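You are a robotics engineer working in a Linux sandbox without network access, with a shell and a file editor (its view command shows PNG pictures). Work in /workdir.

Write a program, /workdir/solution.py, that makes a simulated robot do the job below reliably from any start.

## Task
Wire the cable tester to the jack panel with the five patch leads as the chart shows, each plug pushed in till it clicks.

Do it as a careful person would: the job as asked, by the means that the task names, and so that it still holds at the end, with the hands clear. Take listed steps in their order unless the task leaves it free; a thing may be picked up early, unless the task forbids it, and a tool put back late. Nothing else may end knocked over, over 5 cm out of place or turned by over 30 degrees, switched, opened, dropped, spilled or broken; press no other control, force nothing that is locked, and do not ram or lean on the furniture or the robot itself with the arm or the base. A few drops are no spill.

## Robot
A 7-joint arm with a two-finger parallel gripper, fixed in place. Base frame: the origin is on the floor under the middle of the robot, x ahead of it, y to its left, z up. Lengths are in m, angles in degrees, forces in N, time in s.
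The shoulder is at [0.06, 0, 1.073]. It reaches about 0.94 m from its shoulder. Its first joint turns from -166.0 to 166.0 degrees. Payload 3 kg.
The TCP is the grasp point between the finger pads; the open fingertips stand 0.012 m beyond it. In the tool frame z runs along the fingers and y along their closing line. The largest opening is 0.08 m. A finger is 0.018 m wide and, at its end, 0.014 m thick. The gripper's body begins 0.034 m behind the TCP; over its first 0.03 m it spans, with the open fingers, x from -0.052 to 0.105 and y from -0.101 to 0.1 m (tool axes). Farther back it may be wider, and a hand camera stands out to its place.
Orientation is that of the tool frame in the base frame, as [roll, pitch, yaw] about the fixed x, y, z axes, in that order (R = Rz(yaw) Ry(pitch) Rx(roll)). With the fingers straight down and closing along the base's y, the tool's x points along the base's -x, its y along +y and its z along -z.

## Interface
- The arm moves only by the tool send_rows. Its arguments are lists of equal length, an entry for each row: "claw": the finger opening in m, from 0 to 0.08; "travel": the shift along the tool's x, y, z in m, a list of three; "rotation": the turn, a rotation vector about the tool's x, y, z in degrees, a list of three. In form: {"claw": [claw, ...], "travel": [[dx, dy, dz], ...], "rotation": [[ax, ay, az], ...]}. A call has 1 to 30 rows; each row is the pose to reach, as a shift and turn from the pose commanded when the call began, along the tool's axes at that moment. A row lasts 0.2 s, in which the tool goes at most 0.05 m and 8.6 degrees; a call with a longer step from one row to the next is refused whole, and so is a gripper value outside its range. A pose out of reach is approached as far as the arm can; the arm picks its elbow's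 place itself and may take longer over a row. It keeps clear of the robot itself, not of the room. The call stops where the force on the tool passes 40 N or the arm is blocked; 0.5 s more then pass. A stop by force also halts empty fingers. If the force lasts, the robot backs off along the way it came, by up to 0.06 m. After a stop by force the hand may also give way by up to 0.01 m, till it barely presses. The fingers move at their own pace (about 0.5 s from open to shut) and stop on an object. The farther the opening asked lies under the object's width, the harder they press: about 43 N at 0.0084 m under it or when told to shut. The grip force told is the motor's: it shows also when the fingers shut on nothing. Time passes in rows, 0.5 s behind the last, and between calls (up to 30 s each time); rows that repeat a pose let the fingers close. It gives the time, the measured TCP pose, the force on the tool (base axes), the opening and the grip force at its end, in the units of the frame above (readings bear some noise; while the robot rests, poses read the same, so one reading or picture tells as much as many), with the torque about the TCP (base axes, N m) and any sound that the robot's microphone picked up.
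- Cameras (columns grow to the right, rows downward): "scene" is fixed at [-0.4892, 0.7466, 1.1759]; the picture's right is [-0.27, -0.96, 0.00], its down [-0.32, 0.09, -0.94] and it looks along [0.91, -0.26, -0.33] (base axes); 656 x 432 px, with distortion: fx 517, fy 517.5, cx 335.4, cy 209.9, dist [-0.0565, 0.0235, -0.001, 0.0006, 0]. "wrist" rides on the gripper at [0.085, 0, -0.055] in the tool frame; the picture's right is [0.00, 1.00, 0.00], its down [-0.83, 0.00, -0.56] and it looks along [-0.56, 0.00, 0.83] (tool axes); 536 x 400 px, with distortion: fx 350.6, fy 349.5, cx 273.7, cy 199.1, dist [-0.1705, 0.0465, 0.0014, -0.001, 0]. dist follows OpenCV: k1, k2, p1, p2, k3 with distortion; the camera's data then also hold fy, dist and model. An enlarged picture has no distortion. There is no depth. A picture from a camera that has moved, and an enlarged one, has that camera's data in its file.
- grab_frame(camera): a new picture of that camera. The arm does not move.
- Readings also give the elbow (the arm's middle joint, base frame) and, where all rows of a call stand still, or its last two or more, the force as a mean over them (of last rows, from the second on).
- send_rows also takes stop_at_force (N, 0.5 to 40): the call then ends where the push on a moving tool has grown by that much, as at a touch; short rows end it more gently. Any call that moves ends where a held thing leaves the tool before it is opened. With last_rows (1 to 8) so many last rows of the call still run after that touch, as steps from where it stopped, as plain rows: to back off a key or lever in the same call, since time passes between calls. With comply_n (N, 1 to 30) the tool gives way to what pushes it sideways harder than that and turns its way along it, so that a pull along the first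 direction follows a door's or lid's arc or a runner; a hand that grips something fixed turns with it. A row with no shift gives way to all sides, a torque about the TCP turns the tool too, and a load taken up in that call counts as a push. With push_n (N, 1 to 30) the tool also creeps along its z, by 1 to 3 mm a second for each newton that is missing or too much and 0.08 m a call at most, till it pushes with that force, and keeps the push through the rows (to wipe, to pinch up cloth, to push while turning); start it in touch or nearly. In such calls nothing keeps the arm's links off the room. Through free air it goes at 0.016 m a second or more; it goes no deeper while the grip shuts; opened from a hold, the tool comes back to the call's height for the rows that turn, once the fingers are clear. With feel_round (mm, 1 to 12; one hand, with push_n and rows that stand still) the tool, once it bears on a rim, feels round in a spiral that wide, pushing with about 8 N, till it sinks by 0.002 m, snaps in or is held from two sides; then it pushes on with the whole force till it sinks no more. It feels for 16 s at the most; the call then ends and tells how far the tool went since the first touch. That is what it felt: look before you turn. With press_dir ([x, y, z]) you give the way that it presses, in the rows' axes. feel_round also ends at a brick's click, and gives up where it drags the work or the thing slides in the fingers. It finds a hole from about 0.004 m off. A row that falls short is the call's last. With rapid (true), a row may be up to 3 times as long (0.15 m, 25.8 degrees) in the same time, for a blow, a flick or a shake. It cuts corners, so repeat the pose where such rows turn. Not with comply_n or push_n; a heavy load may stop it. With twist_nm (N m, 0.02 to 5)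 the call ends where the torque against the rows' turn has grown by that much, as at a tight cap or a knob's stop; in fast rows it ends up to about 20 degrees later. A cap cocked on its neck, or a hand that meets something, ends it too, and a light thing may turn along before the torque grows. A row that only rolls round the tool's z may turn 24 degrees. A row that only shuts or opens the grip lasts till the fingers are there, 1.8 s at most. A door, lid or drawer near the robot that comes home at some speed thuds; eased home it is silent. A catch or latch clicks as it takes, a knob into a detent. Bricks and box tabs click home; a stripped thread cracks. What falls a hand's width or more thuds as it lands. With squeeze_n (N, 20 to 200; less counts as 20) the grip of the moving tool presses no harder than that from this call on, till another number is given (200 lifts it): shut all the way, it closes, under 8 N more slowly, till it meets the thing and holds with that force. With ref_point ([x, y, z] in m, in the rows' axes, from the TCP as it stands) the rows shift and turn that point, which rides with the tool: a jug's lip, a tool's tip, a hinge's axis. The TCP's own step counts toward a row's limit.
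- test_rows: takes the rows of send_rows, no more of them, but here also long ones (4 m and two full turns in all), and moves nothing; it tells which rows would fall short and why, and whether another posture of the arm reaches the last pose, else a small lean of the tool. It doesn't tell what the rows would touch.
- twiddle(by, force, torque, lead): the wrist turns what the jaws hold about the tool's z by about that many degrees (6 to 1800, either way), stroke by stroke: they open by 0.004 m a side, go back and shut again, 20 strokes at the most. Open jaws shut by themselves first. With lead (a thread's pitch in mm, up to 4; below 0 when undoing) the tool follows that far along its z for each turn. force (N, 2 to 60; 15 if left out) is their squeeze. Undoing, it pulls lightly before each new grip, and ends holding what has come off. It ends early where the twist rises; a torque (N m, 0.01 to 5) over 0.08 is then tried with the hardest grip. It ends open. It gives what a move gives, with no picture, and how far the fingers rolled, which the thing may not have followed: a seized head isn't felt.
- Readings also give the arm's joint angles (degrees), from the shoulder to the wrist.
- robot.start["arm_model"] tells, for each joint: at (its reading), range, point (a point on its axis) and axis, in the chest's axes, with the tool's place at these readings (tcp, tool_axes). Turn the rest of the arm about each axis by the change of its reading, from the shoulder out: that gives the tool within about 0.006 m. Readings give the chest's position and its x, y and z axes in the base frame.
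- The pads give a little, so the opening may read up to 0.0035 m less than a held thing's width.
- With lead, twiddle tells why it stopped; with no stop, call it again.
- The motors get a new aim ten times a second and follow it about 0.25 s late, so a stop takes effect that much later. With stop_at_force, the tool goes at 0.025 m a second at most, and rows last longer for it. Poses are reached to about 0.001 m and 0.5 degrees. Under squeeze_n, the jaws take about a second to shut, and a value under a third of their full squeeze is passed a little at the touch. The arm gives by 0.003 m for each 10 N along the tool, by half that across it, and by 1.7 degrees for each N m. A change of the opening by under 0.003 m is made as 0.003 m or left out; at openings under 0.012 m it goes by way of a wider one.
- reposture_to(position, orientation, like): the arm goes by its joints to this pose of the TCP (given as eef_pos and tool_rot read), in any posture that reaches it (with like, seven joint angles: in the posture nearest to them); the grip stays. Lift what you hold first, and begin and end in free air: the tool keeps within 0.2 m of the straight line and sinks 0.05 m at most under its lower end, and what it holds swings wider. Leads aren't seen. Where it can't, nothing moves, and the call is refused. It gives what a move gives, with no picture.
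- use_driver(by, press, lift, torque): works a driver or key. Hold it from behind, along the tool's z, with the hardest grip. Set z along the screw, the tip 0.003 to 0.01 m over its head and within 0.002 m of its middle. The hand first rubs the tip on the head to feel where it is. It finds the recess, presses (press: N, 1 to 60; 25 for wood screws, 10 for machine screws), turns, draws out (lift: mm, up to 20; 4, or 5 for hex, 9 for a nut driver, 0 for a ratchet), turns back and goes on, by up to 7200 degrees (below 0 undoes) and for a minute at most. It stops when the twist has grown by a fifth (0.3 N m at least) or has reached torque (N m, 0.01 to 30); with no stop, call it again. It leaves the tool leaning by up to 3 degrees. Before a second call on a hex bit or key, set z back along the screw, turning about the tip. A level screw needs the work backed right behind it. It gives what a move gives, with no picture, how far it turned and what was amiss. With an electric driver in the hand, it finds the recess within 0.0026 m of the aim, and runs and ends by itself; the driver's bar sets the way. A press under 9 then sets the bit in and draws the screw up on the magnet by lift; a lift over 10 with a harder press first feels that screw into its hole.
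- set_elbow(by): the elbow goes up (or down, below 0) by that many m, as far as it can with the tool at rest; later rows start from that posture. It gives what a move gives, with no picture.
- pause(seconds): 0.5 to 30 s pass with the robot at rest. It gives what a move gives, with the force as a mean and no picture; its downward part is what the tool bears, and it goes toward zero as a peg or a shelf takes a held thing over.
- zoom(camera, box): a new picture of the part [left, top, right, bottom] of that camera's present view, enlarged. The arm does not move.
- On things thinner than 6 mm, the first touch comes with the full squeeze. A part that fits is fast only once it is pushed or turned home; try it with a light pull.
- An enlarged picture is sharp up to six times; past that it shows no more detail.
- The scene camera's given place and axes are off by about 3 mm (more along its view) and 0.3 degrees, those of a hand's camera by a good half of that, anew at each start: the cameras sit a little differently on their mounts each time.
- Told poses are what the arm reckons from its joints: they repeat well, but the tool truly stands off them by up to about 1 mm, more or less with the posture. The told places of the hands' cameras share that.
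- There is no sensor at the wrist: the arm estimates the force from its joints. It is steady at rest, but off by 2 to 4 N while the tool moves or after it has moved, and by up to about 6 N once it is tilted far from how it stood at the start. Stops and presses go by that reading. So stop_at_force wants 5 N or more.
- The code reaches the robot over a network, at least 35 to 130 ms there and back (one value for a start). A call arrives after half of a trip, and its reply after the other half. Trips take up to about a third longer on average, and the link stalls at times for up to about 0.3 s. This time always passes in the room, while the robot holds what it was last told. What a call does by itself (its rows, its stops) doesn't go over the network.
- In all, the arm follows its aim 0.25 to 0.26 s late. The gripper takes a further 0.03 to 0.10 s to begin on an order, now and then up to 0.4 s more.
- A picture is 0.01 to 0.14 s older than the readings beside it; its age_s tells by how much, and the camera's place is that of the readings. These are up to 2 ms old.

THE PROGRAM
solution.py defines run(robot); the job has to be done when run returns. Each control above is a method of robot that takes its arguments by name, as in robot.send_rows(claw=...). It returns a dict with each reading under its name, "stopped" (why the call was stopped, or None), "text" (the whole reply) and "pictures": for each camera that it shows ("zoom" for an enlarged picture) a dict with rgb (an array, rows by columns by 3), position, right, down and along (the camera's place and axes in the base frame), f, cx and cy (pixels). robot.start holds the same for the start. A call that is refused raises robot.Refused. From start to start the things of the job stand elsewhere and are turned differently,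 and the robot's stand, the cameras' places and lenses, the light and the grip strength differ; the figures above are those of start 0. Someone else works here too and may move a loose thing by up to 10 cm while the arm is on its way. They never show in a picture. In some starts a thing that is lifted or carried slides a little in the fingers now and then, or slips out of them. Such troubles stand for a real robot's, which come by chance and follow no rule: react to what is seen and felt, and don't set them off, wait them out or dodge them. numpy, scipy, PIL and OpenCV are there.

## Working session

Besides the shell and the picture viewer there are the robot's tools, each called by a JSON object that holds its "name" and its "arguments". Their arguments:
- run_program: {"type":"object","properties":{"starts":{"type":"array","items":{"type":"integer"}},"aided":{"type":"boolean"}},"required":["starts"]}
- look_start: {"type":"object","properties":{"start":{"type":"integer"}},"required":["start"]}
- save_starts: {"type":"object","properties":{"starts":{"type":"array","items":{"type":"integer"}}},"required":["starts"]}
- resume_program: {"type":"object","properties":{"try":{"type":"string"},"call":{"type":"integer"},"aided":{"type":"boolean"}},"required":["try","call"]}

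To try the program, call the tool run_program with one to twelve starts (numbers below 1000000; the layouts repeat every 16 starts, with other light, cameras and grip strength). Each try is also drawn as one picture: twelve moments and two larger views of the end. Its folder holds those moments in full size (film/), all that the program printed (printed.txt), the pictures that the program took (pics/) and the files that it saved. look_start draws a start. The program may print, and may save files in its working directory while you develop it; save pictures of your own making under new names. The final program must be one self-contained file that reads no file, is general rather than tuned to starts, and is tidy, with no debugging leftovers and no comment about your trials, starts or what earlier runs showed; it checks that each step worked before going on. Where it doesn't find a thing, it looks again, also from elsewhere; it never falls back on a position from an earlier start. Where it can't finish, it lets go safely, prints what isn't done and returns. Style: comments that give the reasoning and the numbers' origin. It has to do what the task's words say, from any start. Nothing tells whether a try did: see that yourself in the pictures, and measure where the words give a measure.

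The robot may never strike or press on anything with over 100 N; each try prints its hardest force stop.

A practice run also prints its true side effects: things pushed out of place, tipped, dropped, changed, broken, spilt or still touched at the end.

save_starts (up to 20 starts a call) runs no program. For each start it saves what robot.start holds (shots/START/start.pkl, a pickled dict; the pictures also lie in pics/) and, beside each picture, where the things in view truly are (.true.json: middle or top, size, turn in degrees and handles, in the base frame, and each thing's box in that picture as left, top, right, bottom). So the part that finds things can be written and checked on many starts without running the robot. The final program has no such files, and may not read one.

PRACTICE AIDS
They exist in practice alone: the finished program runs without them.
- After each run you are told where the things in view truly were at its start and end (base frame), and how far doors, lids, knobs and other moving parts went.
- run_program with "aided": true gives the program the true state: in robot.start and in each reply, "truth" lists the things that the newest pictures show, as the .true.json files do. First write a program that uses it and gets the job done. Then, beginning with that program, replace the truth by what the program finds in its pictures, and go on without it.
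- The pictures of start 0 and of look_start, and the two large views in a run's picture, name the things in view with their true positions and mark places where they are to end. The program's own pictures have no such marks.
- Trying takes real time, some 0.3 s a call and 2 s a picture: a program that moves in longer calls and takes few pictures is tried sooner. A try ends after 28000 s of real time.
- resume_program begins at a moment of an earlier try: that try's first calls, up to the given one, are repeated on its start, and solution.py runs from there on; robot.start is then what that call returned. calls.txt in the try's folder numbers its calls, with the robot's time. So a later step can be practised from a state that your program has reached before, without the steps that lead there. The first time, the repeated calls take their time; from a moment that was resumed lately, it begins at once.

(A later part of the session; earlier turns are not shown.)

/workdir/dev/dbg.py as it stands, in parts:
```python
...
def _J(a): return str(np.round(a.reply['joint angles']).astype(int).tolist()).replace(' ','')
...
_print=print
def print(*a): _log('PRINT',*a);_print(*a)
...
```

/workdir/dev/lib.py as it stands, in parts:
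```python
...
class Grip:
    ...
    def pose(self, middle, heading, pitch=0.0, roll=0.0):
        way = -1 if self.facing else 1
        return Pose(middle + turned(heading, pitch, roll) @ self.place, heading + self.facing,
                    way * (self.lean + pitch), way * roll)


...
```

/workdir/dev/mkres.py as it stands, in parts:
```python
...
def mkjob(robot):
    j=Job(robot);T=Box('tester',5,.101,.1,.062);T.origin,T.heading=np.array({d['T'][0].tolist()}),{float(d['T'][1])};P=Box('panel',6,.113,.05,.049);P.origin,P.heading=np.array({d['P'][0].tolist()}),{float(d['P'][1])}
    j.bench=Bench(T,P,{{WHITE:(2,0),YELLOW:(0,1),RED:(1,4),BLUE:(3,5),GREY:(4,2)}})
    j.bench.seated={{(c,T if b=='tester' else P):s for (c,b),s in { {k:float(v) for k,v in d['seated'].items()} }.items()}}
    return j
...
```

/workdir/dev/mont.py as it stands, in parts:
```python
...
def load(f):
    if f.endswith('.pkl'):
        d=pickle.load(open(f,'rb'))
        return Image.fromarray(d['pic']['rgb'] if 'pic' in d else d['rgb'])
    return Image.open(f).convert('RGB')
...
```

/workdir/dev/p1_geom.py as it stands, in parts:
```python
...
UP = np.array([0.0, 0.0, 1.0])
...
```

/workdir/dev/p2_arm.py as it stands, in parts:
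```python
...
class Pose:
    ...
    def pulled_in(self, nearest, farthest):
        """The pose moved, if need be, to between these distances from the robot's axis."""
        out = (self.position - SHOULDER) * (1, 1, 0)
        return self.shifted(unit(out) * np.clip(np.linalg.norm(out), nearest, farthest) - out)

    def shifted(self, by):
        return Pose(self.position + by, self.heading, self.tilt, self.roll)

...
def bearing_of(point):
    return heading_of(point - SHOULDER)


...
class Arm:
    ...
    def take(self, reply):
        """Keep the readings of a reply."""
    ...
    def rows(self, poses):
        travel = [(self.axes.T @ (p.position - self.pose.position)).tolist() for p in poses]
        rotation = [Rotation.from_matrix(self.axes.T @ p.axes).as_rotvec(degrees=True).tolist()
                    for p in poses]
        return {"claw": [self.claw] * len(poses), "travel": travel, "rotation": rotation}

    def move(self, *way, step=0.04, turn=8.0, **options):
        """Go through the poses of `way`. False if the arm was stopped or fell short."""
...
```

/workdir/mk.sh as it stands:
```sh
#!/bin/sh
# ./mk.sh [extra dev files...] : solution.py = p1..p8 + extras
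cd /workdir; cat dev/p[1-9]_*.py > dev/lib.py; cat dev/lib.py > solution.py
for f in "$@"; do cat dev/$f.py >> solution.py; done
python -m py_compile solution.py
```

```bash
cd /workdir && cat dev/p2_arm.py
```

```text
# ----------------------------------------------------------------- the arm

SHOULDER = np.array([0.06, 0.0, 1.073])
CAMERA_PLACE = np.array([0.085, 0.0, -0.055])  # tool axes, from the robot's data
CAMERA_SLANT = 34.3                            # degrees between its view and the fingers
OPEN = 0.08
TRAVEL_Z = 0.93  # TCP height at which the hand, leaning or not, clears both boxes
# From the arm's model: the wrist's centre lies 0.207 m behind the TCP and gets
# 0.79 m from the shoulder. The twist is the last joint's range, less a margin.
WRIST_BACK, WRIST_REACH = 0.207, 0.79
TWIST_RANGE = (-112.0, 205.0)


class Trouble(Exception):
    """A step did not work out; the message says which."""


class Caught(Trouble):
    """The force limit has stopped the arm; going on would only tug or push again."""


class Pose:
    """A pose of the hand. Its heading is never wrapped, so it also tells the
    way round that the wrist has to turn."""

    def __init__(self, position, heading, tilt=0.0, roll=0.0):
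        self.position = np.array(position, float)
        self.heading, self.tilt, self.roll = float(heading), float(tilt), float(roll)

    @property
    def axes(self):
        return tool_axes(self.heading, self.tilt, self.roll)

    @property
    def twist(self):
        """The heading against the arm's own; the last joint follows this."""
        return self.heading - heading_of(self.position - SHOULDER)

    @property
    def reach_left(self):
        """How much farther the arm could stretch; none where the wrist cannot turn so."""
        if not TWIST_RANGE[0] < self.twist < TWIST_RANGE[1]:
            return -np.inf
        return WRIST_REACH - np.linalg.norm(self.position - WRIST_BACK * self.axes[:, 2] - SHOULDER)

    def unwound(self):
        """The same pose with the heading that lies best in the wrist's range."""
        off = self.twist - np.mean(TWIST_RANGE)
        return Pose(self.position, self.heading + wrap(off) - off, self.tilt, self.roll)

    def pulled_in(self, nearest, farthest):
        """The pose moved, if need be, to between these distances from the robot's axis."""
        out = (self.position - SHOULDER) * (1, 1, 0)
        return self.shifted(unit(out) * np.clip(np.linalg.norm(out), nearest, farthest) - out)

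    def shifted(self, by):
        return Pose(self.position + by, self.heading, self.tilt, self.roll)

    def at_height(self, z):
        return self.shifted((z - self.position[2]) * UP)

    def near(self, other, distance, angle):
        off = Rotation.from_matrix(self.axes.T @ other.axes).magnitude()
        return np.linalg.norm(other.position - self.position) < distance and np.degrees(off) < angle

    def toward(self, other, share):
        mix = lambda a, b: a + share * (b - a)
        return Pose(mix(self.position, other.position), mix(self.heading, other.heading),
                    mix(self.tilt, other.tilt), mix(self.roll, other.roll))


def steps_between(a, b, step, turn):
    """Poses from a (left out) to b, at most `step` m and `turn` degrees apart."""
    angle = abs(b.heading - a.heading) + abs(b.tilt - a.tilt) + abs(b.roll - a.roll)
    n = int(np.ceil(max(np.linalg.norm(b.position - a.position) / step, angle / turn, 1e-6)))
    return [a.toward(b, (k + 1) / n) for k in range(n)]


def round_the_base(a, b):
    """Way points from a to b on an arc round the robot, which a chord might graze."""
    polar = lambda p: np.array([np.hypot(*(p - SHOULDER)[:2]), heading_of(p - SHOULDER)])
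    first, last = polar(a.position), polar(b.position)
    n = int(abs(last[1] - first[1]) // 15) + 1
    way = [a.toward(b, (k + 1) / n) for k in range(n)]
    for pose, (radius, bearing) in zip(way, along(first, last, n + 1)[1:]):
        pose.position[:2] = (SHOULDER + radius * level(bearing))[:2]
    return way


def camera_pose(target, heading, distance, tilt=0.0):
    """The pose from which the hand's camera looks straight at `target`."""
    axes = tool_axes(heading, tilt)
    slant = np.radians(CAMERA_SLANT)
    seen = CAMERA_PLACE + distance * np.array([-np.sin(slant), 0.0, np.cos(slant)])
    return Pose(target - axes @ seen, heading, tilt).unwound()


def bearing_of(point):
    return heading_of(point - SHOULDER)


def heard(reply):
    return re.findall(r"\w+", " ".join(re.findall(r"heard: (.*)", reply.get("text", ""))))


class Arm:
    """The robot's controls, in terms of poses in the base frame."""

    def __init__(self, robot):
        self.robot = robot
        self.pose = None
        self.camera_shift = np.zeros(3)  # tool axes
        self.tugged = False  # something may have pulled at a plug in its jack
        self.take(robot.start)
        self.claw = min(self.width, OPEN)

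    def take(self, reply):
        """Keep the readings of a reply."""
        self.reply = reply
        self.axes = Rotation.from_euler("xyz", reply["tool_rot"], degrees=True).as_matrix()
        self.tugged |= "pop" in heard(reply)
        self.width = float(reply["width"])
        position = np.array(reply["eef_pos"], float)
        heading, roll, dip = Rotation.from_matrix(
            self.axes @ np.diag([-1.0, 1.0, -1.0])).as_euler("ZXY", degrees=True)
        # The last joint says how many turns the heading holds.
        rough = heading_of(position - SHOULDER) - reply["joint angles"][6]
        self.pose = Pose(position, rough + wrap(heading - rough), -dip, roll)

    def check_force(self):
        if "passed its limit" in (self.reply["stopped"] or ""):
            self.tugged = True
            raise Caught("the hand has caught on something")

    def rows(self, poses):
        travel = [(self.axes.T @ (p.position - self.pose.position)).tolist() for p in poses]
        rotation = [Rotation.from_matrix(self.axes.T @ p.axes).as_rotvec(degrees=True).tolist()
                    for p in poses]
        return {"claw": [self.claw] * len(poses), "travel": travel, "rotation": rotation}

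    def move(self, *way, step=0.04, turn=8.0, **options):
        """Go through the poses of `way`. False if the arm was stopped or fell short."""
        poses = []
        for a, b in zip((self.pose,) + way, way):
            poses += steps_between(a, b, step, turn)
        while poses:
            # A rotation vector ends at half a turn, so a call stays well under that.
            n = sum(1 for _ in itertools.takewhile(
                lambda p: abs(p.heading - self.pose.heading) < 150, poses[:28]))
            part, poses = poses[:n], poses[n:]
            part = steps_between(self.pose, part[0], 0.048, 8.4) + part[1:]
            self.take(self.robot.send_rows(**self.rows(part), **options))
            self.check_force()
            if self.reply["stopped"] or not self.pose.near(part[-1], 0.006, 3.0):
                return False
        return True

    def can_reach(self, *way):
        poses = []
        for a, b in zip((self.pose,) + way, way):
            poses += steps_between(a, b, 1.0, 80.0)
        return "every row is in reach" in self.robot.test_rows(**self.rows(poses))["text"]

    def rise(self, z):
        """Go up to at least this height. A hand that leans toward the robot may
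        run the arm into a joint's limit; it then straightens up on the way."""
        above = self.pose.at_height(max(self.pose.position[2], z))
        if not (self.pose.near(above, 0.003, 1.0) or self.move(above)):
            self.move(Pose(above.position, above.heading))

    def travel(self, pose):
        """Go round the robot to a pose high over the bench."""
        if not self.move(*round_the_base(self.pose, pose)):
            self.reposture(pose)

    def unwind(self):
        """Where the wrist or the shoulder is almost straight, the arm winds up its
        third and fifth joints; left so, it would soon run into a joint's limit."""
        joints = self.reply["joint angles"]
        if max(abs(joints[2]), abs(joints[4])) > 25:
            self.reposture(self.pose)

    def reposture(self, pose):
        """Go to a pose by the joints, with the arm in one plane and the elbow up."""
        try:
            self.take(self.robot.reposture_to(
                position=pose.position.tolist(),
                orientation=Rotation.from_matrix(pose.axes).as_euler("xyz", degrees=True).tolist(),
                like=[bearing_of(pose.position), 0, 0, 130, 0, 50, -pose.twist]))
        except self.robot.Refused:
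            return  # the next step starts from where the hand stands, and checks its own end
        self.check_force()

    def push(self, direction, force, spiral):
        """Creep ahead and feel for a hole; True if something clicked."""
        self.take(self.robot.send_rows(**self.rows([self.pose] * 3), push_n=force, feel_round=spiral,
                                       press_dir=(self.axes.T @ direction).tolist()))
        return "snap" in heard(self.reply)

    def settle(self, pose, within=0.0005):
        """Take out the millimetre by which a move misses its pose."""
        for _ in range(2):
            if not self.pose.near(pose, within, 0.4):
                self.move(pose)

    def set_claw(self, claw):
        self.claw = min(claw, OPEN)
        self.take(self.robot.send_rows(**self.rows([self.pose] * 3)))

    def look(self):
        picture = self.robot.grab_frame(camera="wrist")["pictures"]["wrist"]
        return View(picture, self.axes @ self.camera_shift)

    def calibrate(self):
        """Find how the camera sits on its mount, from the fingers in its picture.

        Each black pad meets its grey finger in two straight edges that show
        against any background (their places were measured in pictures).
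        """
        edges = []
        for side in (-1, 1):
            back, top = side * (self.width / 2 + 0.00944), side * (self.width / 2 + 0.008)
            edges += [((0.0087, back, -0.0026), (0.0087, back, 0.0094), (0, side, 0)),
                      ((0.0047, top, -0.0046), (-0.0063, top, -0.0046), (0, side, 0))]
        outline, view = Outline(edges, 0.0005), self.look()
        offsets = grid(*[span(0.006, 0.00075)] * 3)
        scores = edge_scores(view, outline, self.pose.position + offsets @ self.axes.T,
                             self.axes, 2.0)
        offset, met = fit_outline(view, outline,
                                  lambda q: (self.pose.position + self.axes @ q, self.axes),
                                  offsets[scores.argmax()], [0.003] * 3, (4, 2, 2))
        if met.mean() < 0.85:
            return False
        self.camera_shift -= offset
        return True
```

```bash
cd /workdir && awk '$1>=128 && $1<=160' runs/056_start111/joints.txt; sed -n 130,158p runs/056_start111/calls.txt | cut -c1-200; python - <<'E'
import pickle,glob
s=pickle.load(open(glob.glob('/workdir/shots/*/start.pkl')[0],'rb'))
for j in s['arm_model']['joints'] if 'joints' in s['arm_model'] else s['arm_model']: print(j)
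print({k:v for k,v in s['arm_model'].items() if k!='joints'})
E
```

```text
129 send_rows [-14, 45, 12, 95, -20, 66, -190] [0.6477, -0.0597, 0.7796] [0.9, -1.3, 1.3]
130 send_rows [-14, 48, 12, 94, -20, 64, -190] [0.6479, -0.0595, 0.7567] [0.9, -1.1, 1.4]
131 send_rows [-14, 48, 12, 94, -20, 64, -190] [0.6479, -0.0594, 0.7566] [0.6, -1.0, 1.2]
132 send_rows [-26, 5, 22, 86, -2, 89, -203] [0.6378, -0.0594, 1.2494] [-1.4, -1.2, -0.7]
133 send_rows [-23, -24, 39, 110, 15, 88, -41] [0.4732, 0.2048, 1.252] [2.2, -2.0, 0.0]
134 send_rows [-29, -44, 45, 116, 30, 98, 21] [0.3724, 0.2692, 1.2529] [0.5, -1.0, -1.9]
136 pause [-29, -44, 45, 116, 30, 98, 21] [0.3721, 0.2693, 1.2532] [-0.1, -0.9, -1.3]
137 send_rows [-33, -50, 48, 120, 35, 97, 18] [0.3711, 0.269, 1.2298] [1.4, -1.7, 0.7]
138 send_rows [-33, -50, 48, 120, 35, 97, 18] [0.3723, 0.2676, 1.2286] [0.6, -1.3, 0.8]
139 send_rows [-33, -50, 48, 120, 35, 97, 18] [0.3721, 0.2679, 1.2287] [0.6, -1.3, 0.8]
140 send_rows [-33, -50, 48, 120, 35, 97, 18] [0.3721, 0.2679, 1.2286] [0.5, -1.2, 0.7]
141 send_rows [-33, -50, 48, 120, 35, 97, 18] [0.3721, 0.2679, 1.2287] [0.5, -1.2, 0.8]
142 send_rows [-33, -50, 48, 120, 35, 97, 18] [0.3721, 0.2679, 1.2287] [0.4, -1.2, 0.7]
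143 send_rows [-33, -50, 48, 120, 35, 97, 18] [0.3721, 0.2679, 1.2287] [0.6, -1.1, 0.7]
144 send_rows [-33, -50, 48, 120, 35, 97, 18] [0.3721, 0.2679, 1.2287] [0.5, -1.1, 0.8]
145 send_rows [-33, -50, 48, 120, 35, 97, 18] [0.3721, 0.2679, 1.2287] [0.5, -1.3, 0.6]
146 send_rows [-32, -49, 48, 120, 34, 97, 16] [0.3716, 0.2717, 1.2287] [0.7, -1.8, 0.4]
147 send_rows [-32, -49, 48, 119, 34, 96, 15] [0.3708, 0.2738, 1.2284] [0.3, -2.9, 1.4]
149 pause [-32, -49, 48, 120, 34, 96, 15] [0.3708, 0.2737, 1.2284] [0.4, -2.8, 1.5]
150 send_rows [-32, -48, 48, 119, 34, 97, 14] [0.3706, 0.2751, 1.2286] [1.5, -3.2, -0.3]
151 send_rows [-31, -48, 48, 119, 34, 96, 14] [0.3704, 0.276, 1.2276] [1.6, -3.4, 0.5]
152 send_rows [-31, -48, 48, 119, 34, 96, 14] [0.3704, 0.276, 1.2277] [1.7, -3.3, 0.3]
153 send_rows [-31, -48, 48, 119, 34, 96, 14] [0.3704, 0.276, 1.2277] [1.6, -3.3, 0.4]
154 send_rows [-31, -48, 48, 119, 34, 96, 14] [0.3704, 0.276, 1.2277] [1.6, -3.2, 0.5]
155 send_rows [-31, -48, 48, 119, 34, 96, 14] [0.3704, 0.276, 1.2277] [1.6, -3.3, 0.4]
156 send_rows [-31, -48, 48, 119, 34, 96, 14] [0.3704, 0.276, 1.2277] [1.7, -3.3, 0.4]
157 send_rows [-31, -48, 48, 119, 34, 96, 14] [0.3705, 0.276, 1.2269] [1.2, -3.1, 0.5]
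158 send_rows [-32, -46, 47, 114, 32, 100, 15] [0.3703, 0.2762, 1.2574] [-0.4, -2.6, 1.2]
159 send_rows [-32, -46, 47, 114, 32, 100, 15] [0.3703, 0.2762, 1.2573] [-0.2, -2.5, 1.2]
160 send_rows [-33, -44, 46, 109, 31, 103, 15] [0.371, 0.276, 1.2873] [0.9, -1.8, 1.2]
130 266.4 s send_rows
131 267.8 s send_rows
132 273.4 s send_rows
133 279.0 s send_rows
134 281.8 s send_rows
135 284.5 s pause
136 285.8 s send_rows
137 286.6 s send_rows
138 287.4 s send_rows
139 288.2 s send_rows
140 289.0 s send_rows
141 289.8 s send_rows
142 290.6 s send_rows
143 291.4 s send_rows
144 292.6 s send_rows
145 293.4 s send_rows
146 294.2 s send_rows
147 296.9 s pause
148 297.6 s send_rows
149 298.4 s send_rows
150 299.2 s send_rows
151 300.4 s send_rows
152 301.2 s send_rows
153 302.0 s send_rows
154 302.8 s send_rows
155 304.4 s send_rows
156 305.4 s send_rows
157 306.8 s send_rows
158 307.8 s send_rows
at
range
point
axis
slides
tcp
tool_axes
{'at': [11.89, -19.17, 0.21, 143.37, 0.1, 55.78, 12.12], 'range': [[-164.0, 164.0], [-99.0, 99.0], [-164.0, 164.0], [6.0, 174.0], [-164.0, 164.0], [-33.0, 179.0], [-209.0, 119.0]], 'point': [[0.06, 0.0, 0.0], [0.06, 0.0, 0.0], [-0.0416, -0.0214, 0.2985], [0.0346, -0.005, 0.3256], [0.3906, 0.071, 0.1779], [0.3906, 0.071, 0.1779], [0.4767, 0.0894, 0.071]], 'axis': [[0.0, 0.0, 1.0], [-0.206, 0.9785, 0.0], [-0.3214, -0.0677, 0.9445], [-0.2093, 0.9778, -0.0012], [0.8089, 0.1725, -0.5621], [-0.2084, 0.9781, 0.0003], [0.0003, 0.0003, -1.0]], 'slides': [False, False, False, False, False, False, False], 'tcp': [0.4767, 0.0894, -0.029], 'tool_axes': [[-1.0, 0.0017, -0.0003], [0.0017, 1.0, 0.0003], [0.0003, 0.0003, -1.0]]}
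```

```bash
cd /workdir
cat dev/mkres.py dev/b_2.py dev/sub.py; cat dev/p4_plan.py; sed -n 1,223p dev/p5_see.py
```

```text
# mkres.py run/start n body-file : dev/e_res.py = mkjob from picture n + body
import sys,pickle,glob
run=sys.argv[1].replace('/','_start');d=pickle.load(open(glob.glob(f'/workdir/runs/{run}/{int(sys.argv[2]):03d}_L.pkl')[0],'rb'))
s=f'''
def mkjob(robot):
    j=Job(robot);T=Box('tester',5,.101,.1,.062);T.origin,T.heading=np.array({d['T'][0].tolist()}),{float(d['T'][1])};P=Box('panel',6,.113,.05,.049);P.origin,P.heading=np.array({d['P'][0].tolist()}),{float(d['P'][1])}
    j.bench=Bench(T,P,{{WHITE:(2,0),YELLOW:(0,1),RED:(1,4),BLUE:(3,5),GREY:(4,2)}})
    j.bench.seated={{(c,T if b=='tester' else P):s for (c,b),s in { {k:float(v) for k,v in d['seated'].items()} }.items()}}
    return j
'''
open('/workdir/dev/e_res.py','w').write(s+open(sys.argv[3]).read())
def run(robot):
    j=mkjob(robot);arm,B=j.arm,j.bench;arm.claw=0.0
    c,=[c for c in NAMES if len(B.ends_in(c))==1];first,=B.ends_in(c)
    j.held=Pinch(Plug(c,arm.pose.position,arm.pose.heading),WIRING_GRIP,0)
    j.second_end(c,B.panel if first is B.tester else B.tester,1);j.survey()
def sub(path,pairs):
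    s=open(path).read()
    for a,b in pairs:
        if isinstance(a,tuple):
            i=s.index(a[0]);j=s.index(a[1],i) if a[1] else len(s);s=s[:i]+b+s[j:]
        else:
            assert s.count(a)==1,(path,a,s.count(a));s=s.replace(a,b)
    open(path,'w').write(s)


# ------------------------------------------------------ plugs and the hand

# A plug's own axes start amid its body; x runs toward the nose. Sizes were
# measured in close pictures.
BODY = np.array([0.013, 0.007, 0.0065])  # half length, half width, half height
NOSE_END, BOOT_END = 0.0265, -0.0245
# The pads meet a plug round this spot, which lies 8 mm beyond the TCP. They then
# leave 6.5 mm of the body's front free, and end 2 mm over the bench.
PADS_AT, PADS_BEYOND = np.array([-0.0036, 0.0, 0.0033]), 0.008
# Held by its 14 mm sides a plug reads 13.2 to 14 mm, by its 13 mm faces a
# millimetre less, and by two edges up to 19 mm.
HELD_FLAT, HELD_AT_ALL, HELD_CORD = (0.0131, 0.015), (0.011, 0.0195), (0.001, 0.007)


class Plug:
    def __init__(self, colour, middle, heading, score=1.0):
        self.colour, self.middle = colour, np.array(middle, float)
        self.heading, self.score = float(heading), score
        self.shine = 0.0  # its brightness against the mat

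    @property
    def axes(self):
        return turned(self.heading)

    def shifted(self, by):
        return Plug(self.colour, self.middle + by, self.heading)


class Grip:
    """A way to hold a plug by its sides. The hand leans toward the cord, with
    its camera over the cord (facing 0) or over the nose (facing 180)."""

    def __init__(self, facing, lean, higher=0.0):
        self.facing, self.lean = facing, lean
        self.place = PADS_AT + higher * UP - PADS_BEYOND * tool_axes(0, lean)[:, 2]

    def pose(self, middle, heading, pitch=0.0, roll=0.0):
        way = -1 if self.facing else 1
        return Pose(middle + turned(heading, pitch, roll) @ self.place, heading + self.facing,
                    way * (self.lean + pitch), way * roll)


def block(low, high, step=0.012):
    """Points that fill a block."""
    return grid(*[np.linspace(a, b, int(np.ceil((b - a) / step)) + 1) for a, b in zip(low, high)])


# The hand above its fingers, in tool axes: body, the block at its back, camera
# with stalk, and the wrist's flange.
HAND = np.vstack([block((-0.022, -0.103, -0.05), (0.022, 0.103, -0.034)),
                  block((-0.031, -0.103, -0.11), (0.031, 0.103, -0.055), 0.02),
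                  block((-0.052, -0.018, -0.082), (-0.028, 0.018, -0.0445)),
                  block((0.03, -0.012, -0.1), (0.073, 0.012, -0.075)),
                  grid([0.073], span(0.024, 0.012), [-0.0625]),
                  grid([0.095], span(0.024, 0.012), [-0.0485]),
                  grid([0.108], span(0.024, 0.012), [-0.0685]),
                  block((-0.06, -0.06, -0.22), (0.06, 0.06, -0.115), 0.03)])


def finger_points(claw):
    one = np.vstack([block((-0.009, claw / 2, -0.005), (0.009, claw / 2 + 0.0145, 0.0125), 0.006),
                     block((-0.011, claw / 2, -0.034), (0.011, claw / 2 + 0.026, -0.016))])
    return np.vstack([one, one * (1, -1, 1)])


def gap_to(points, origin, axes, low, high):
    """The least distance from the points to a block with its own axes."""
    local = (points - origin) @ axes
    return np.linalg.norm(np.maximum(np.maximum(low - local, local - high), 0), axis=1).min()


def room_for(pose, claw, blocks):
    """How near the hand would come to the blocks; the bench counts for all but the fingers."""
    hand = pose.position + HAND @ pose.axes.T
    fingers = pose.position + finger_points(claw) @ pose.axes.T
    return min([hand[:, 2].min() - BENCH_Z]
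               + [gap_to(np.vstack([hand, fingers]), *b) for b in blocks])


# ---------------------------------------------------- leads in the pictures

UNSEEN, MAT, OTHER, RED, YELLOW, BLUE, WHITE, GREY = range(8)
NAMES = {RED: "red", YELLOW: "yellow", BLUE: "blue", WHITE: "white", GREY: "grey"}
# In the green channel a grey plug is 1.35 to 1.55 times as bright as the mat
# round it, whatever the light, and a white one about twice.
WHITE_OVER_MAT = 1.65


def classify(colour):
    """A label for each pixel, and its brightness against the mat nearby."""
    hue, saturation, value = cv2.split(cv2.cvtColor(colour / 255, cv2.COLOR_RGB2HSV))
    labels = np.full(hue.shape, OTHER, np.uint8)
    lit = value > 0.08
    labels[lit & (hue > 120) & (hue < 188) & (saturation > 0.36)] = MAT
    labels[lit & (np.abs(wrap(hue)) < 16) & (saturation > 0.4)] = RED
    labels[lit & (hue > 33) & (hue < 75) & (saturation > 0.42)] = YELLOW
    labels[lit & (hue > 197) & (hue < 245) & (saturation > 0.42)] = BLUE
    mat = cv2.erode((labels == MAT).astype(np.float32), np.ones((3, 3)))
    # The floor is green too, but far darker than the mat.
    green = colour[..., 1]
    mat *= green > 0.6 * np.percentile(green[mat > 0], 75) if mat.any() else 0
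    nearby = lambda layer: cv2.blur(cv2.blur(layer, (41, 41)), (41, 41)) + 1e-6
    ratio = green * nearby(mat) / nearby(mat * green + 1e-3)
    ratio[green > 245] = 2.0  # only white outshines the camera's range
    pale = (labels == OTHER) & (saturation <= 0.4) & (ratio > 0.7)
    labels[pale] = np.where(cv2.dilate(ratio, np.ones((3, 3))) > WHITE_OVER_MAT, WHITE, GREY)[pale]
    return labels, ratio


def alike(labels, colour):
    """Where labels have this colour. White and grey count as one, as single
    pixels do not tell them apart."""
    return labels >= WHITE if colour >= WHITE else labels == colour


def cover(layer, pixels, value):
    """Paint the convex hull of the pixels."""
    hull = cv2.convexHull(np.round(16 * np.clip(pixels, -2000, 2000)).astype(np.int32))
    cv2.fillConvexPoly(layer, hull, value, shift=4)


def tube(x, radius):
    turns = np.linspace(0, 2 * np.pi, 8, endpoint=False)
    return np.c_[np.full(8, x), radius * np.cos(turns), radius * np.sin(turns)]


# The convex parts of a plug: body (its edges are rounded), boot, the first of the cord.
PLASTIC = [grid([-0.0127, 0.0127], [-0.0067, 0.0067], [-0.006, 0.006]),
           np.vstack([tube(-0.013, 0.005), tube(BOOT_END, 0.003)]),
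           np.vstack([tube(BOOT_END, 0.002), tube(BOOT_END - 0.006, 0.002)])]
NOSE = grid([0.013, NOSE_END - 0.001], [-0.0058, 0.0058], [-0.004, 0.004])
CELL = 0.00075  # m to a cell of the patches in which plugs are matched
STENCIL = 48    # cells from a stencil's middle to its rim
LEAST_SCORE = 0.6  # a clear plug gives 0.8 to 0.9, a shapeless blot about 0.5


def stencil(heading, slope, pale):
    """Weights for a plug's colour and for the mat; a perfect silhouette sums to 1.

    The silhouette is cast, along a line of sight with this slope, on the level
    of the plug's axis. The nose is a mirror: it may look like a pale plug, but
    never like the mat.
    """
    def cast(*parts):
        layer = np.zeros((2 * STENCIL + 1,) * 2, np.uint8)
        for part in parts:
            points = part @ turned(heading).T
            cover(layer, (points[:, :2] - slope * points[:, 2:]) / CELL + STENCIL, 1)
        return layer

    # The nose hides those parts of the body that are lower than its own top.
    nose_top = NOSE[:, 2].max()
    plastic = cast(*PLASTIC) & ~cast(NOSE) | cast(np.maximum(PLASTIC[0], (-1, -1, nose_top)))
    whole = cast(*PLASTIC, NOSE)
    cord = cast(np.vstack([tube(BOOT_END, 0.002), tube(BOOT_END - 0.012, 0.0035)]))
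    round_it = cv2.dilate(whole, cv2.getStructuringElement(cv2.MORPH_ELLIPSE, (11, 11)))
    round_it[((whole if pale else plastic) | cord) > 0] = 0
    nose = cast(NOSE[NOSE[:, 2] == nose_top]) & ~plastic
    return np.float32(np.dstack([plastic / plastic.sum() - round_it / round_it.sum(),
                                 -1.0 * pale * nose / plastic.sum()]))


class Sight:
    """A picture of the bench with a label for each pixel. `hulls` are the sets
    of points whose insides hide the bench: the boxes and the fingers."""

    def __init__(self, view, hulls):
        self.view = view
        self.all_labels, self.ratio = classify(view.colour)
        self.labels = self.all_labels.copy()
        self.mat_level = np.percentile(view.colour[..., 1] * (self.labels == MAT), 80)
        for points in hulls:
            cover(self.labels, view.project(points), UNSEEN)

    def labels_at(self, points, off_the_bench=False):
        pixels = self.view.project(points)
        column, row = np.moveaxis(np.clip(pixels + 0.5, 0, self.view.size - 1).astype(int), -1, 0)
        labels = self.all_labels if off_the_bench else self.labels
        return np.where(self.view.shows(pixels, 0), labels[row, column], UNSEEN)

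    def slope_to(self, point):
        ray = point - self.view.origin
        return ray[:2] / ray[2]

    def layer(self, colour):
        return np.float32(alike(self.labels, colour))

    def match(self, colour, near, headings, reach):
        """The plug that fits best within `reach` of a point."""
        cells = int(reach / CELL) + STENCIL
        patch = near + grid(*[np.arange(-cells, cells + 1) * CELL] * 2, [0.0])[:, (1, 0, 2)]
        layers = np.dstack([self.layer(colour), self.layer(MAT)])
        shown = self.view.sample(layers, self.view.project(patch)).reshape(2 * cells + 1, -1, 2)
        scores = np.array([cv2.matchTemplate(shown, stencil(h, self.slope_to(near), colour >= WHITE),
                                             cv2.TM_CCORR) for h in headings])
        k, row, column = np.unravel_index(scores.argmax(), scores.shape)
        shift = (np.array([column, row]) - cells + STENCIL) * CELL
        return Plug(colour, near + np.r_[shift, 0.0], headings[k], scores.max())

    def thick_spots(self, colour):
        """Places on the bench where the colour is far thicker than a cord."""
        view, spots = self.view, []
        thick = cv2.distanceTransform(np.uint8(self.layer(colour)), cv2.DIST_L2, 5)
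        peaks = np.argwhere((thick > 2) & (thick == cv2.dilate(thick, np.ones((5, 5)))))
        for row, column in sorted(peaks, key=lambda p: -thick[tuple(p)]):
            place = view.at_height((column, row), BENCH_Z + BODY[2])
            radius = thick[row, column] * (place - view.origin) @ view.axes[2] / view.focal[0]
            if 0.0045 < radius < 0.016 and all(np.linalg.norm(place - s) > 0.012 for s in spots):
                spots.append(place)
        return spots

    def cord_behind(self, plug):
        """How much of the first 2 cm of cord shows behind a plug, from 0 to 1."""
        fan = grid(np.arange(-0.03, -0.051, -0.004), span(0.4, 0.025), [0.0])
        fan[:, 1] *= fan[:, 0] + 0.015
        shown = self.view.sample(self.layer(plug.colour),
                                 self.view.project(plug.middle + fan @ plug.axes.T))
        return shown.reshape(6, -1).max(1).mean()

    def plug_near(self, colour, place):
        """The plug at a thick spot, or None."""
        rough = self.match(colour, place, np.arange(0, 360, 15.0), 0.016)
        if rough.score < LEAST_SCORE - 0.1:
            return None
        # A pale plug's nose looks much like its boot; the cord tells them apart.
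        plug = max((self.match(colour, rough.middle, rough.heading + turn + span(12, 2), 0.005)
                    for turn in (0, 180)), key=lambda p: p.score + 0.2 * self.cord_behind(p))
        # Half a plug may fit the wrong way round, so all of it has to show.
        ends = plug.middle + grid([-0.032, 0.0, 0.032], [-0.005, 0.005], [0.0]) @ plug.axes.T
        if plug.score < LEAST_SCORE or (self.labels_at(ends) == UNSEEN).any():
            return None
        top = plug.middle + grid(span(0.008, 0.002), span(0.003, 0.0015), [0.005]) @ plug.axes.T
        plug.shine = float(np.median(self.view.sample(self.ratio, self.view.project(top))))
        if colour >= WHITE:
            plug.colour = WHITE if plug.shine > WHITE_OVER_MAT else GREY
        return plug

    def plugs(self, wanted):
        """The plugs in this picture at places for which `wanted` holds."""
        found = [self.plug_near(colour, place) for colour in (RED, YELLOW, BLUE, WHITE)
                 for place in self.thick_spots(colour) if wanted(place)]
        return [plug for plug in found if plug]


class Plan:
    """The bench from above, in the tester's axes, out of several sights."""

    STEP = 0.002

    def __init__(self, tester, sights):
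        self.tester = tester
        xs, ys = np.arange(-0.3, 0.3, self.STEP), np.arange(-0.85, 0.65, self.STEP)
        self.corner = np.array([xs[0], ys[0]])
        points = tester.origin + grid(xs, ys, [0.003 - JACK_HEIGHT]) @ tester.axes.T
        labels, best = np.zeros(len(points), np.uint8), np.full(len(points), np.inf)
        for sight in sights:
            shown = sight.labels_at(points)
            away = np.linalg.norm(points - sight.view.origin, axis=1)
            take = (shown != UNSEEN) & (away < best)
            labels[take], best[take] = shown[take], away[take]
        self.labels, self.points = labels.reshape(len(xs), len(ys)), points.reshape(len(xs), len(ys), 3)

        def mat_between(values, strip, low, high):
            # The mat ends at the rim: 1 cm, so more than a cord, with hardly any of it.
            share = (strip == MAT).sum(1) / np.maximum((strip != UNSEEN).sum(1), 1)
            rim = values[ndimage.binary_opening(share < 0.2, np.ones(5))]
            return (rim[rim < low].max(initial=values[0]), rim[rim > high].min(initial=values[-1]))

        self.front = mat_between(xs, self.labels[:, np.abs(ys + 0.12) < 0.4], -0.08, 0.0)[0]
        self.ends = mat_between(ys, self.labels[(xs > self.front) & (xs < 0.1)].T, -0.42, 0.16)
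        # The rim is as pale as a lead, and a few cells by themselves are a speck.
        leads = (self.labels >= RED) & ((self.labels < WHITE) | (self.inside(self.points) > 0.008))
        parts, _ = ndimage.label(leads, np.ones((3, 3)))
        self.leads = self.labels * (leads & (np.bincount(parts.ravel())[parts] > 12))

    def inside(self, points):
        """How far points lie inside the mat's front and ends."""
        x, y, _ = np.moveaxis(self.tester.local(points), -1, 0)
        return np.minimum(x - self.front, np.minimum(y - self.ends[0], self.ends[1] - y))

    def at(self, layer, points):
        cells = np.round((self.tester.local(points)[..., :2] - self.corner) / self.STEP).astype(int)
        return layer[tuple(np.moveaxis(np.clip(cells, 0, np.array(layer.shape) - 1), -1, 0))]

    def room(self, own, noses):
        """For each cell, how far it is to a lead other than the one of this colour.
        Its plugs' metal noses are named, as they look like bits of a pale lead."""
        others = (self.leads > 0) & ~ndimage.binary_dilation(self.leads == own, iterations=2)
        for nose in noses:
            others &= np.linalg.norm(self.points - nose, axis=2) > 0.016
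        return ndimage.distance_transform_edt(~others) * self.STEP


def distinct(plugs):
    """The best of each plug's sightings, best first."""
    kept = []
    for plug in sorted(plugs, key=lambda p: -p.score):
        if all(np.linalg.norm(plug.middle - k.middle) > 0.012 for k in kept):
            kept.append(plug)
    return kept
```

```bash
cd /workdir && cat > dev/b_u.py <<'E'
def run(robot):
    j=mkjob(robot);arm,B=j.arm,j.bench;arm.claw=0.0
    def st(tag): _print(tag,_J(arm),np.round(arm.pose.position,3),round(arm.pose.heading),round(arm.pose.tilt),'elbow',arm.reply.get('elbow'),arm.reply['stopped'])
    st('start');p=arm.pose
    def rep(tag):
        try:
            arm.take(robot.reposture_to(position=arm.pose.position.tolist(),orientation=Rotation.from_matrix(arm.pose.axes).as_euler("xyz", degrees=True).tolist(),like=[bearing_of(arm.pose.position),0,0,130,0,50,-arm.pose.twist]));st(tag+' ok')
        except robot.Refused as e: _print(tag,'refused',e)
    _print(robot.test_rows(**arm.rows([p.shifted(-0.05*k*UP) for k in range(1,6)]))['text'])
    for by in (0.1,0.1):
        r=robot.set_elbow(by=by);arm.take(r);st(f'elbow {by}');_print(r['text'][:200])
    _print(robot.test_rows(**arm.rows([p.shifted(-0.05*k*UP) for k in range(1,6)]))['text'])
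    rep('rep')
    for rr in (0.46,0.52,0.58):
        arm.move(p.pulled_in(rr,0.7));st(f'out {rr}');rep('rep')
    arm.move(p);st('back')
    _print(robot.test_rows(**arm.rows([p.shifted(-0.05*k*UP) for k in range(1,6)]))['text'])
E
python dev/mkres.py 056/111 26 dev/b_u.py && ./mk.sh dbg e_res
```

```text
(no output)
```

{"name": "resume_program", "arguments": {"try": "056_start111", "call": 137}}

```text
start 111: the program ran to its end; ended at 299 s after 13 calls; force stops 0; side effects: lt grey lead b is still touched; picture: runs/057_start111/film.png
truly, at the start (base frame, m): red patch lead middle [0.254, 0.492, 0.743]; red patch plug middle [0.189, 0.37, 0.746], turned 119.0 degrees; red patch plug middle [0.162, 0.419, 0.746], turned 119.0 degrees; yellow patch lead middle [0.42, 0.514, 0.743]; yellow patch plug middle [0.308, 0.436, 0.746], turned 104.0 degrees; yellow patch plug middle [0.295, 0.49, 0.746], turned 104.0 degrees; white patch lead middle [0.457, 0.243, 0.743]; white patch plug middle [0.548, 0.14, 0.746], turned -165.0 degrees; white patch plug middle [0.494, 0.125, 0.746], turned -165.0 degrees; blue patch lead middle [0.697, 0.07, 0.745]; blue patch plug middle [0.625, 0.047, 0.746], turned 156.0 degrees; blue patch plug middle [0.573, 0.07, 0.746], turned 156.0 degrees; grey patch lead middle [0.763, -0.013, 0.743]; grey patch plug middle [0.67, -0.108, 0.746], turned 124.0 degrees; grey patch plug middle [0.639, -0.062, 0.746], turned 124.0 degrees
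truly, at the end (base frame, m): red patch lead middle [0.254, 0.492, 0.743]; red patch plug middle [0.189, 0.37, 0.746], turned 119.0 degrees; red patch plug middle [0.162, 0.419, 0.746], turned 119.0 degrees; yellow patch lead middle [0.42, 0.514, 0.743]; yellow patch plug middle [0.308, 0.436, 0.746], turned 104.0 degrees; yellow patch plug middle [0.295, 0.49, 0.746], turned 104.0 degrees; white patch lead middle [0.391, 0.172, 0.76]; white patch plug middle [0.407, 0.325, 0.785], turned -45.0 degrees; white patch plug middle [0.516, 0.216, 0.785], turned -45.0 degrees; blue patch lead middle [0.697, 0.07, 0.744]; blue patch plug middle [0.625, 0.047, 0.746], turned 156.0 degrees; blue patch plug middle [0.573, 0.07, 0.746], turned 156.0 degrees; grey patch lead middle [0.31, 0.287, 1.051]; grey patch plug middle [0.34, 0.334, 0.826], turned 61.0 degrees; grey patch plug middle [0.377, 0.268, 1.216], turned -100.0 degrees
start [-33,-50,48,120,35,97,18] [0.373 0.268 1.229] -10 0 elbow [-0.078, 0.163, 1.3198] None
would fall short: row 1, 2, 3, 4, 5 (row 1: the arm would meet the robot's body; short by 0.05 m and 0.0 degrees; another posture of the arm reaches the last pose)
elbow 0.1 [-33,-50,48,120,35,97,18] [0.372 0.268 1.229] -10 0 elbow [-0.078, 0.163, 1.3198] None
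t: 287.6
eef_pos: [0.3725, 0.2683, 1.2287]
tool_rot: [179.9, 0.0, 169.8]
wrist_force: [0.9, -1.9, 0.0]
wrist_torque: [0.34, 0.02, -0.15]
width: 0.0134
grasp_force: 38.0
joint angles: [-33.0, -49.6, 47
elbow 0.1 [-33,-50,48,120,35,97,18] [0.372 0.268 1.229] -10 0 elbow [-0.078, 0.163, 1.3198] None
t: 288.4
eef_pos: [0.3725, 0.2683, 1.2287]
tool_rot: [179.9, 0.0, 169.8]
wrist_force: [0.9, -1.9, -0.1]
wrist_torque: [0.33, 0.02, -0.15]
width: 0.0134
grasp_force: 38.8
joint angles: [-33.0, -49.6, 4
would fall short: row 1, 2, 3, 4, 5 (row 1: the arm would meet the robot's body; short by 0.05 m and 0.0 degrees; another posture of the arm reaches the last pose)
rep ok [39,-26,1,122,1,84,50] [0.372 0.268 1.228] -10 0 elbow [0.007, -0.041, 1.393] None
out 0.46 [39,-18,2,115,1,83,50] [0.409 0.299 1.228] -10 0 elbow [0.043, -0.0101, 1.399] None
rep ok [38,-18,2,115,1,83,50] [0.409 0.299 1.228] -10 0 elbow [0.043, -0.0101, 1.399] None
out 0.52 [38,-7,2,104,0,84,51] [0.455 0.339 1.229] -10 0 elbow [0.091, 0.0279, 1.3967] None
rep ok [38,-7,2,104,0,83,51] [0.455 0.339 1.228] -10 0 elbow [0.0901, 0.028, 1.3971] None
out 0.58 [38,4,3,91,0,86,51] [0.501 0.378 1.229] -10 0 elbow [0.139, 0.0661, 1.3831] None
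rep ok [38,4,3,91,0,85,51] [0.501 0.377 1.228] -10 0 elbow [0.138, 0.066, 1.383] None
back [39,-26,1,122,1,84,50] [0.373 0.269 1.229] -10 0 elbow [0.0068, -0.0409, 1.393] None
every row is in reach
```

```bash
cd /workdir && cat > dev/t_rep.py <<'E'
import pickle,glob,re,numpy as np
from scipy.spatial.transform import Rotation as R
from scipy.optimize import least_squares
M=pickle.load(open(glob.glob('/workdir/shots/*/start.pkl')[0],'rb'))['arm_model']
def fk(q):
    p=np.array(M['tcp']);A=np.array(M['tool_axes']).T
    for k in range(6,-1,-1):
        r=R.from_rotvec(np.array(M['axis'][k])*np.radians(q[k]-M['at'][k])).as_matrix();o=np.array(M['point'][k])
        p=o+r@(p-o);A=r@A
    return p+(0,0,1.073),A
def planar(p,A):
    b=np.degrees(np.arctan2(p[1],p[0]-.06))
    best=None
    for j7 in (-150,-50,50):
        like=np.array([b,0,0,130,0,50,j7.__float__()])
        def res(q):
            P,B=fk(q);return np.r_[(P-p)*100,R.from_matrix(B.T@A).as_rotvec()*20,(q-like)[:6]*0.001]
        s=least_squares(res,like)
        if -209<s.x[6]<119 and (best is None or s.cost<best.cost-1e-4): best=s
    return best.x
def way(q,q2):
    P=np.array([fk(q+(q2-q)*t)[0] for t in np.linspace(0,1,21)])
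    L=P[0]+np.linspace(0,1,21)[:,None]*(P[-1]-P[0])
    return min(P[0,2],P[-1,2])-P[:,2].min(),np.linalg.norm(P-L,axis=1).max()
if __name__=='__main__':
  for f in sorted(glob.glob('runs/05[16]_start*/joints.txt')):
    L=[(int(l.split()[0]),l.split()[1],np.array(eval(re.findall(r'\[.*?\]',l)[0]),float),np.array(eval(re.findall(r'\[.*?\]',l)[1]))) for l in open(f)]
    ref=[int(x) for x in re.findall(r'c(\d+)\] REFUSED',open(f.replace('joints','log')).read())]
    for c in ref:
        q,p=[(l[2],l[3]) for l in L if l[0]<c][-1]
        q2=planar(*fk(q));print('REF',f[5:17],c,q.astype(int),np.round(p,2),'->',q2.round().astype(int),np.round(way(q,q2),3))
    if '111' in f or 'start80' in f:
      for a,b in zip(L,L[1:]):
        if b[1]=='reposture_to' and np.linalg.norm(a[3]-b[3])<0.01:
            d=way(a[2],b[2])
            if d[0]>0.03 or d[1]>0.15: print('ok ',a[2].astype(int),np.round(a[3],2),b[2].astype(int),np.round(d,3))
E
python dev/t_rep.py
```

```text
Traceback (most recent call last):
  File "/workdir/dev/t_rep.py", line 31, in <module>
    q2=planar(*fk(q));print('REF',f[5:17],c,q.astype(int),np.round(p,2),'->',q2.round().astype(int),np.round(way(q,q2),3))
  File "/workdir/dev/t_rep.py", line 20, in planar
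    return best.x
           ^^^^^^
AttributeError: 'NoneType' object has no attribute 'x'
```

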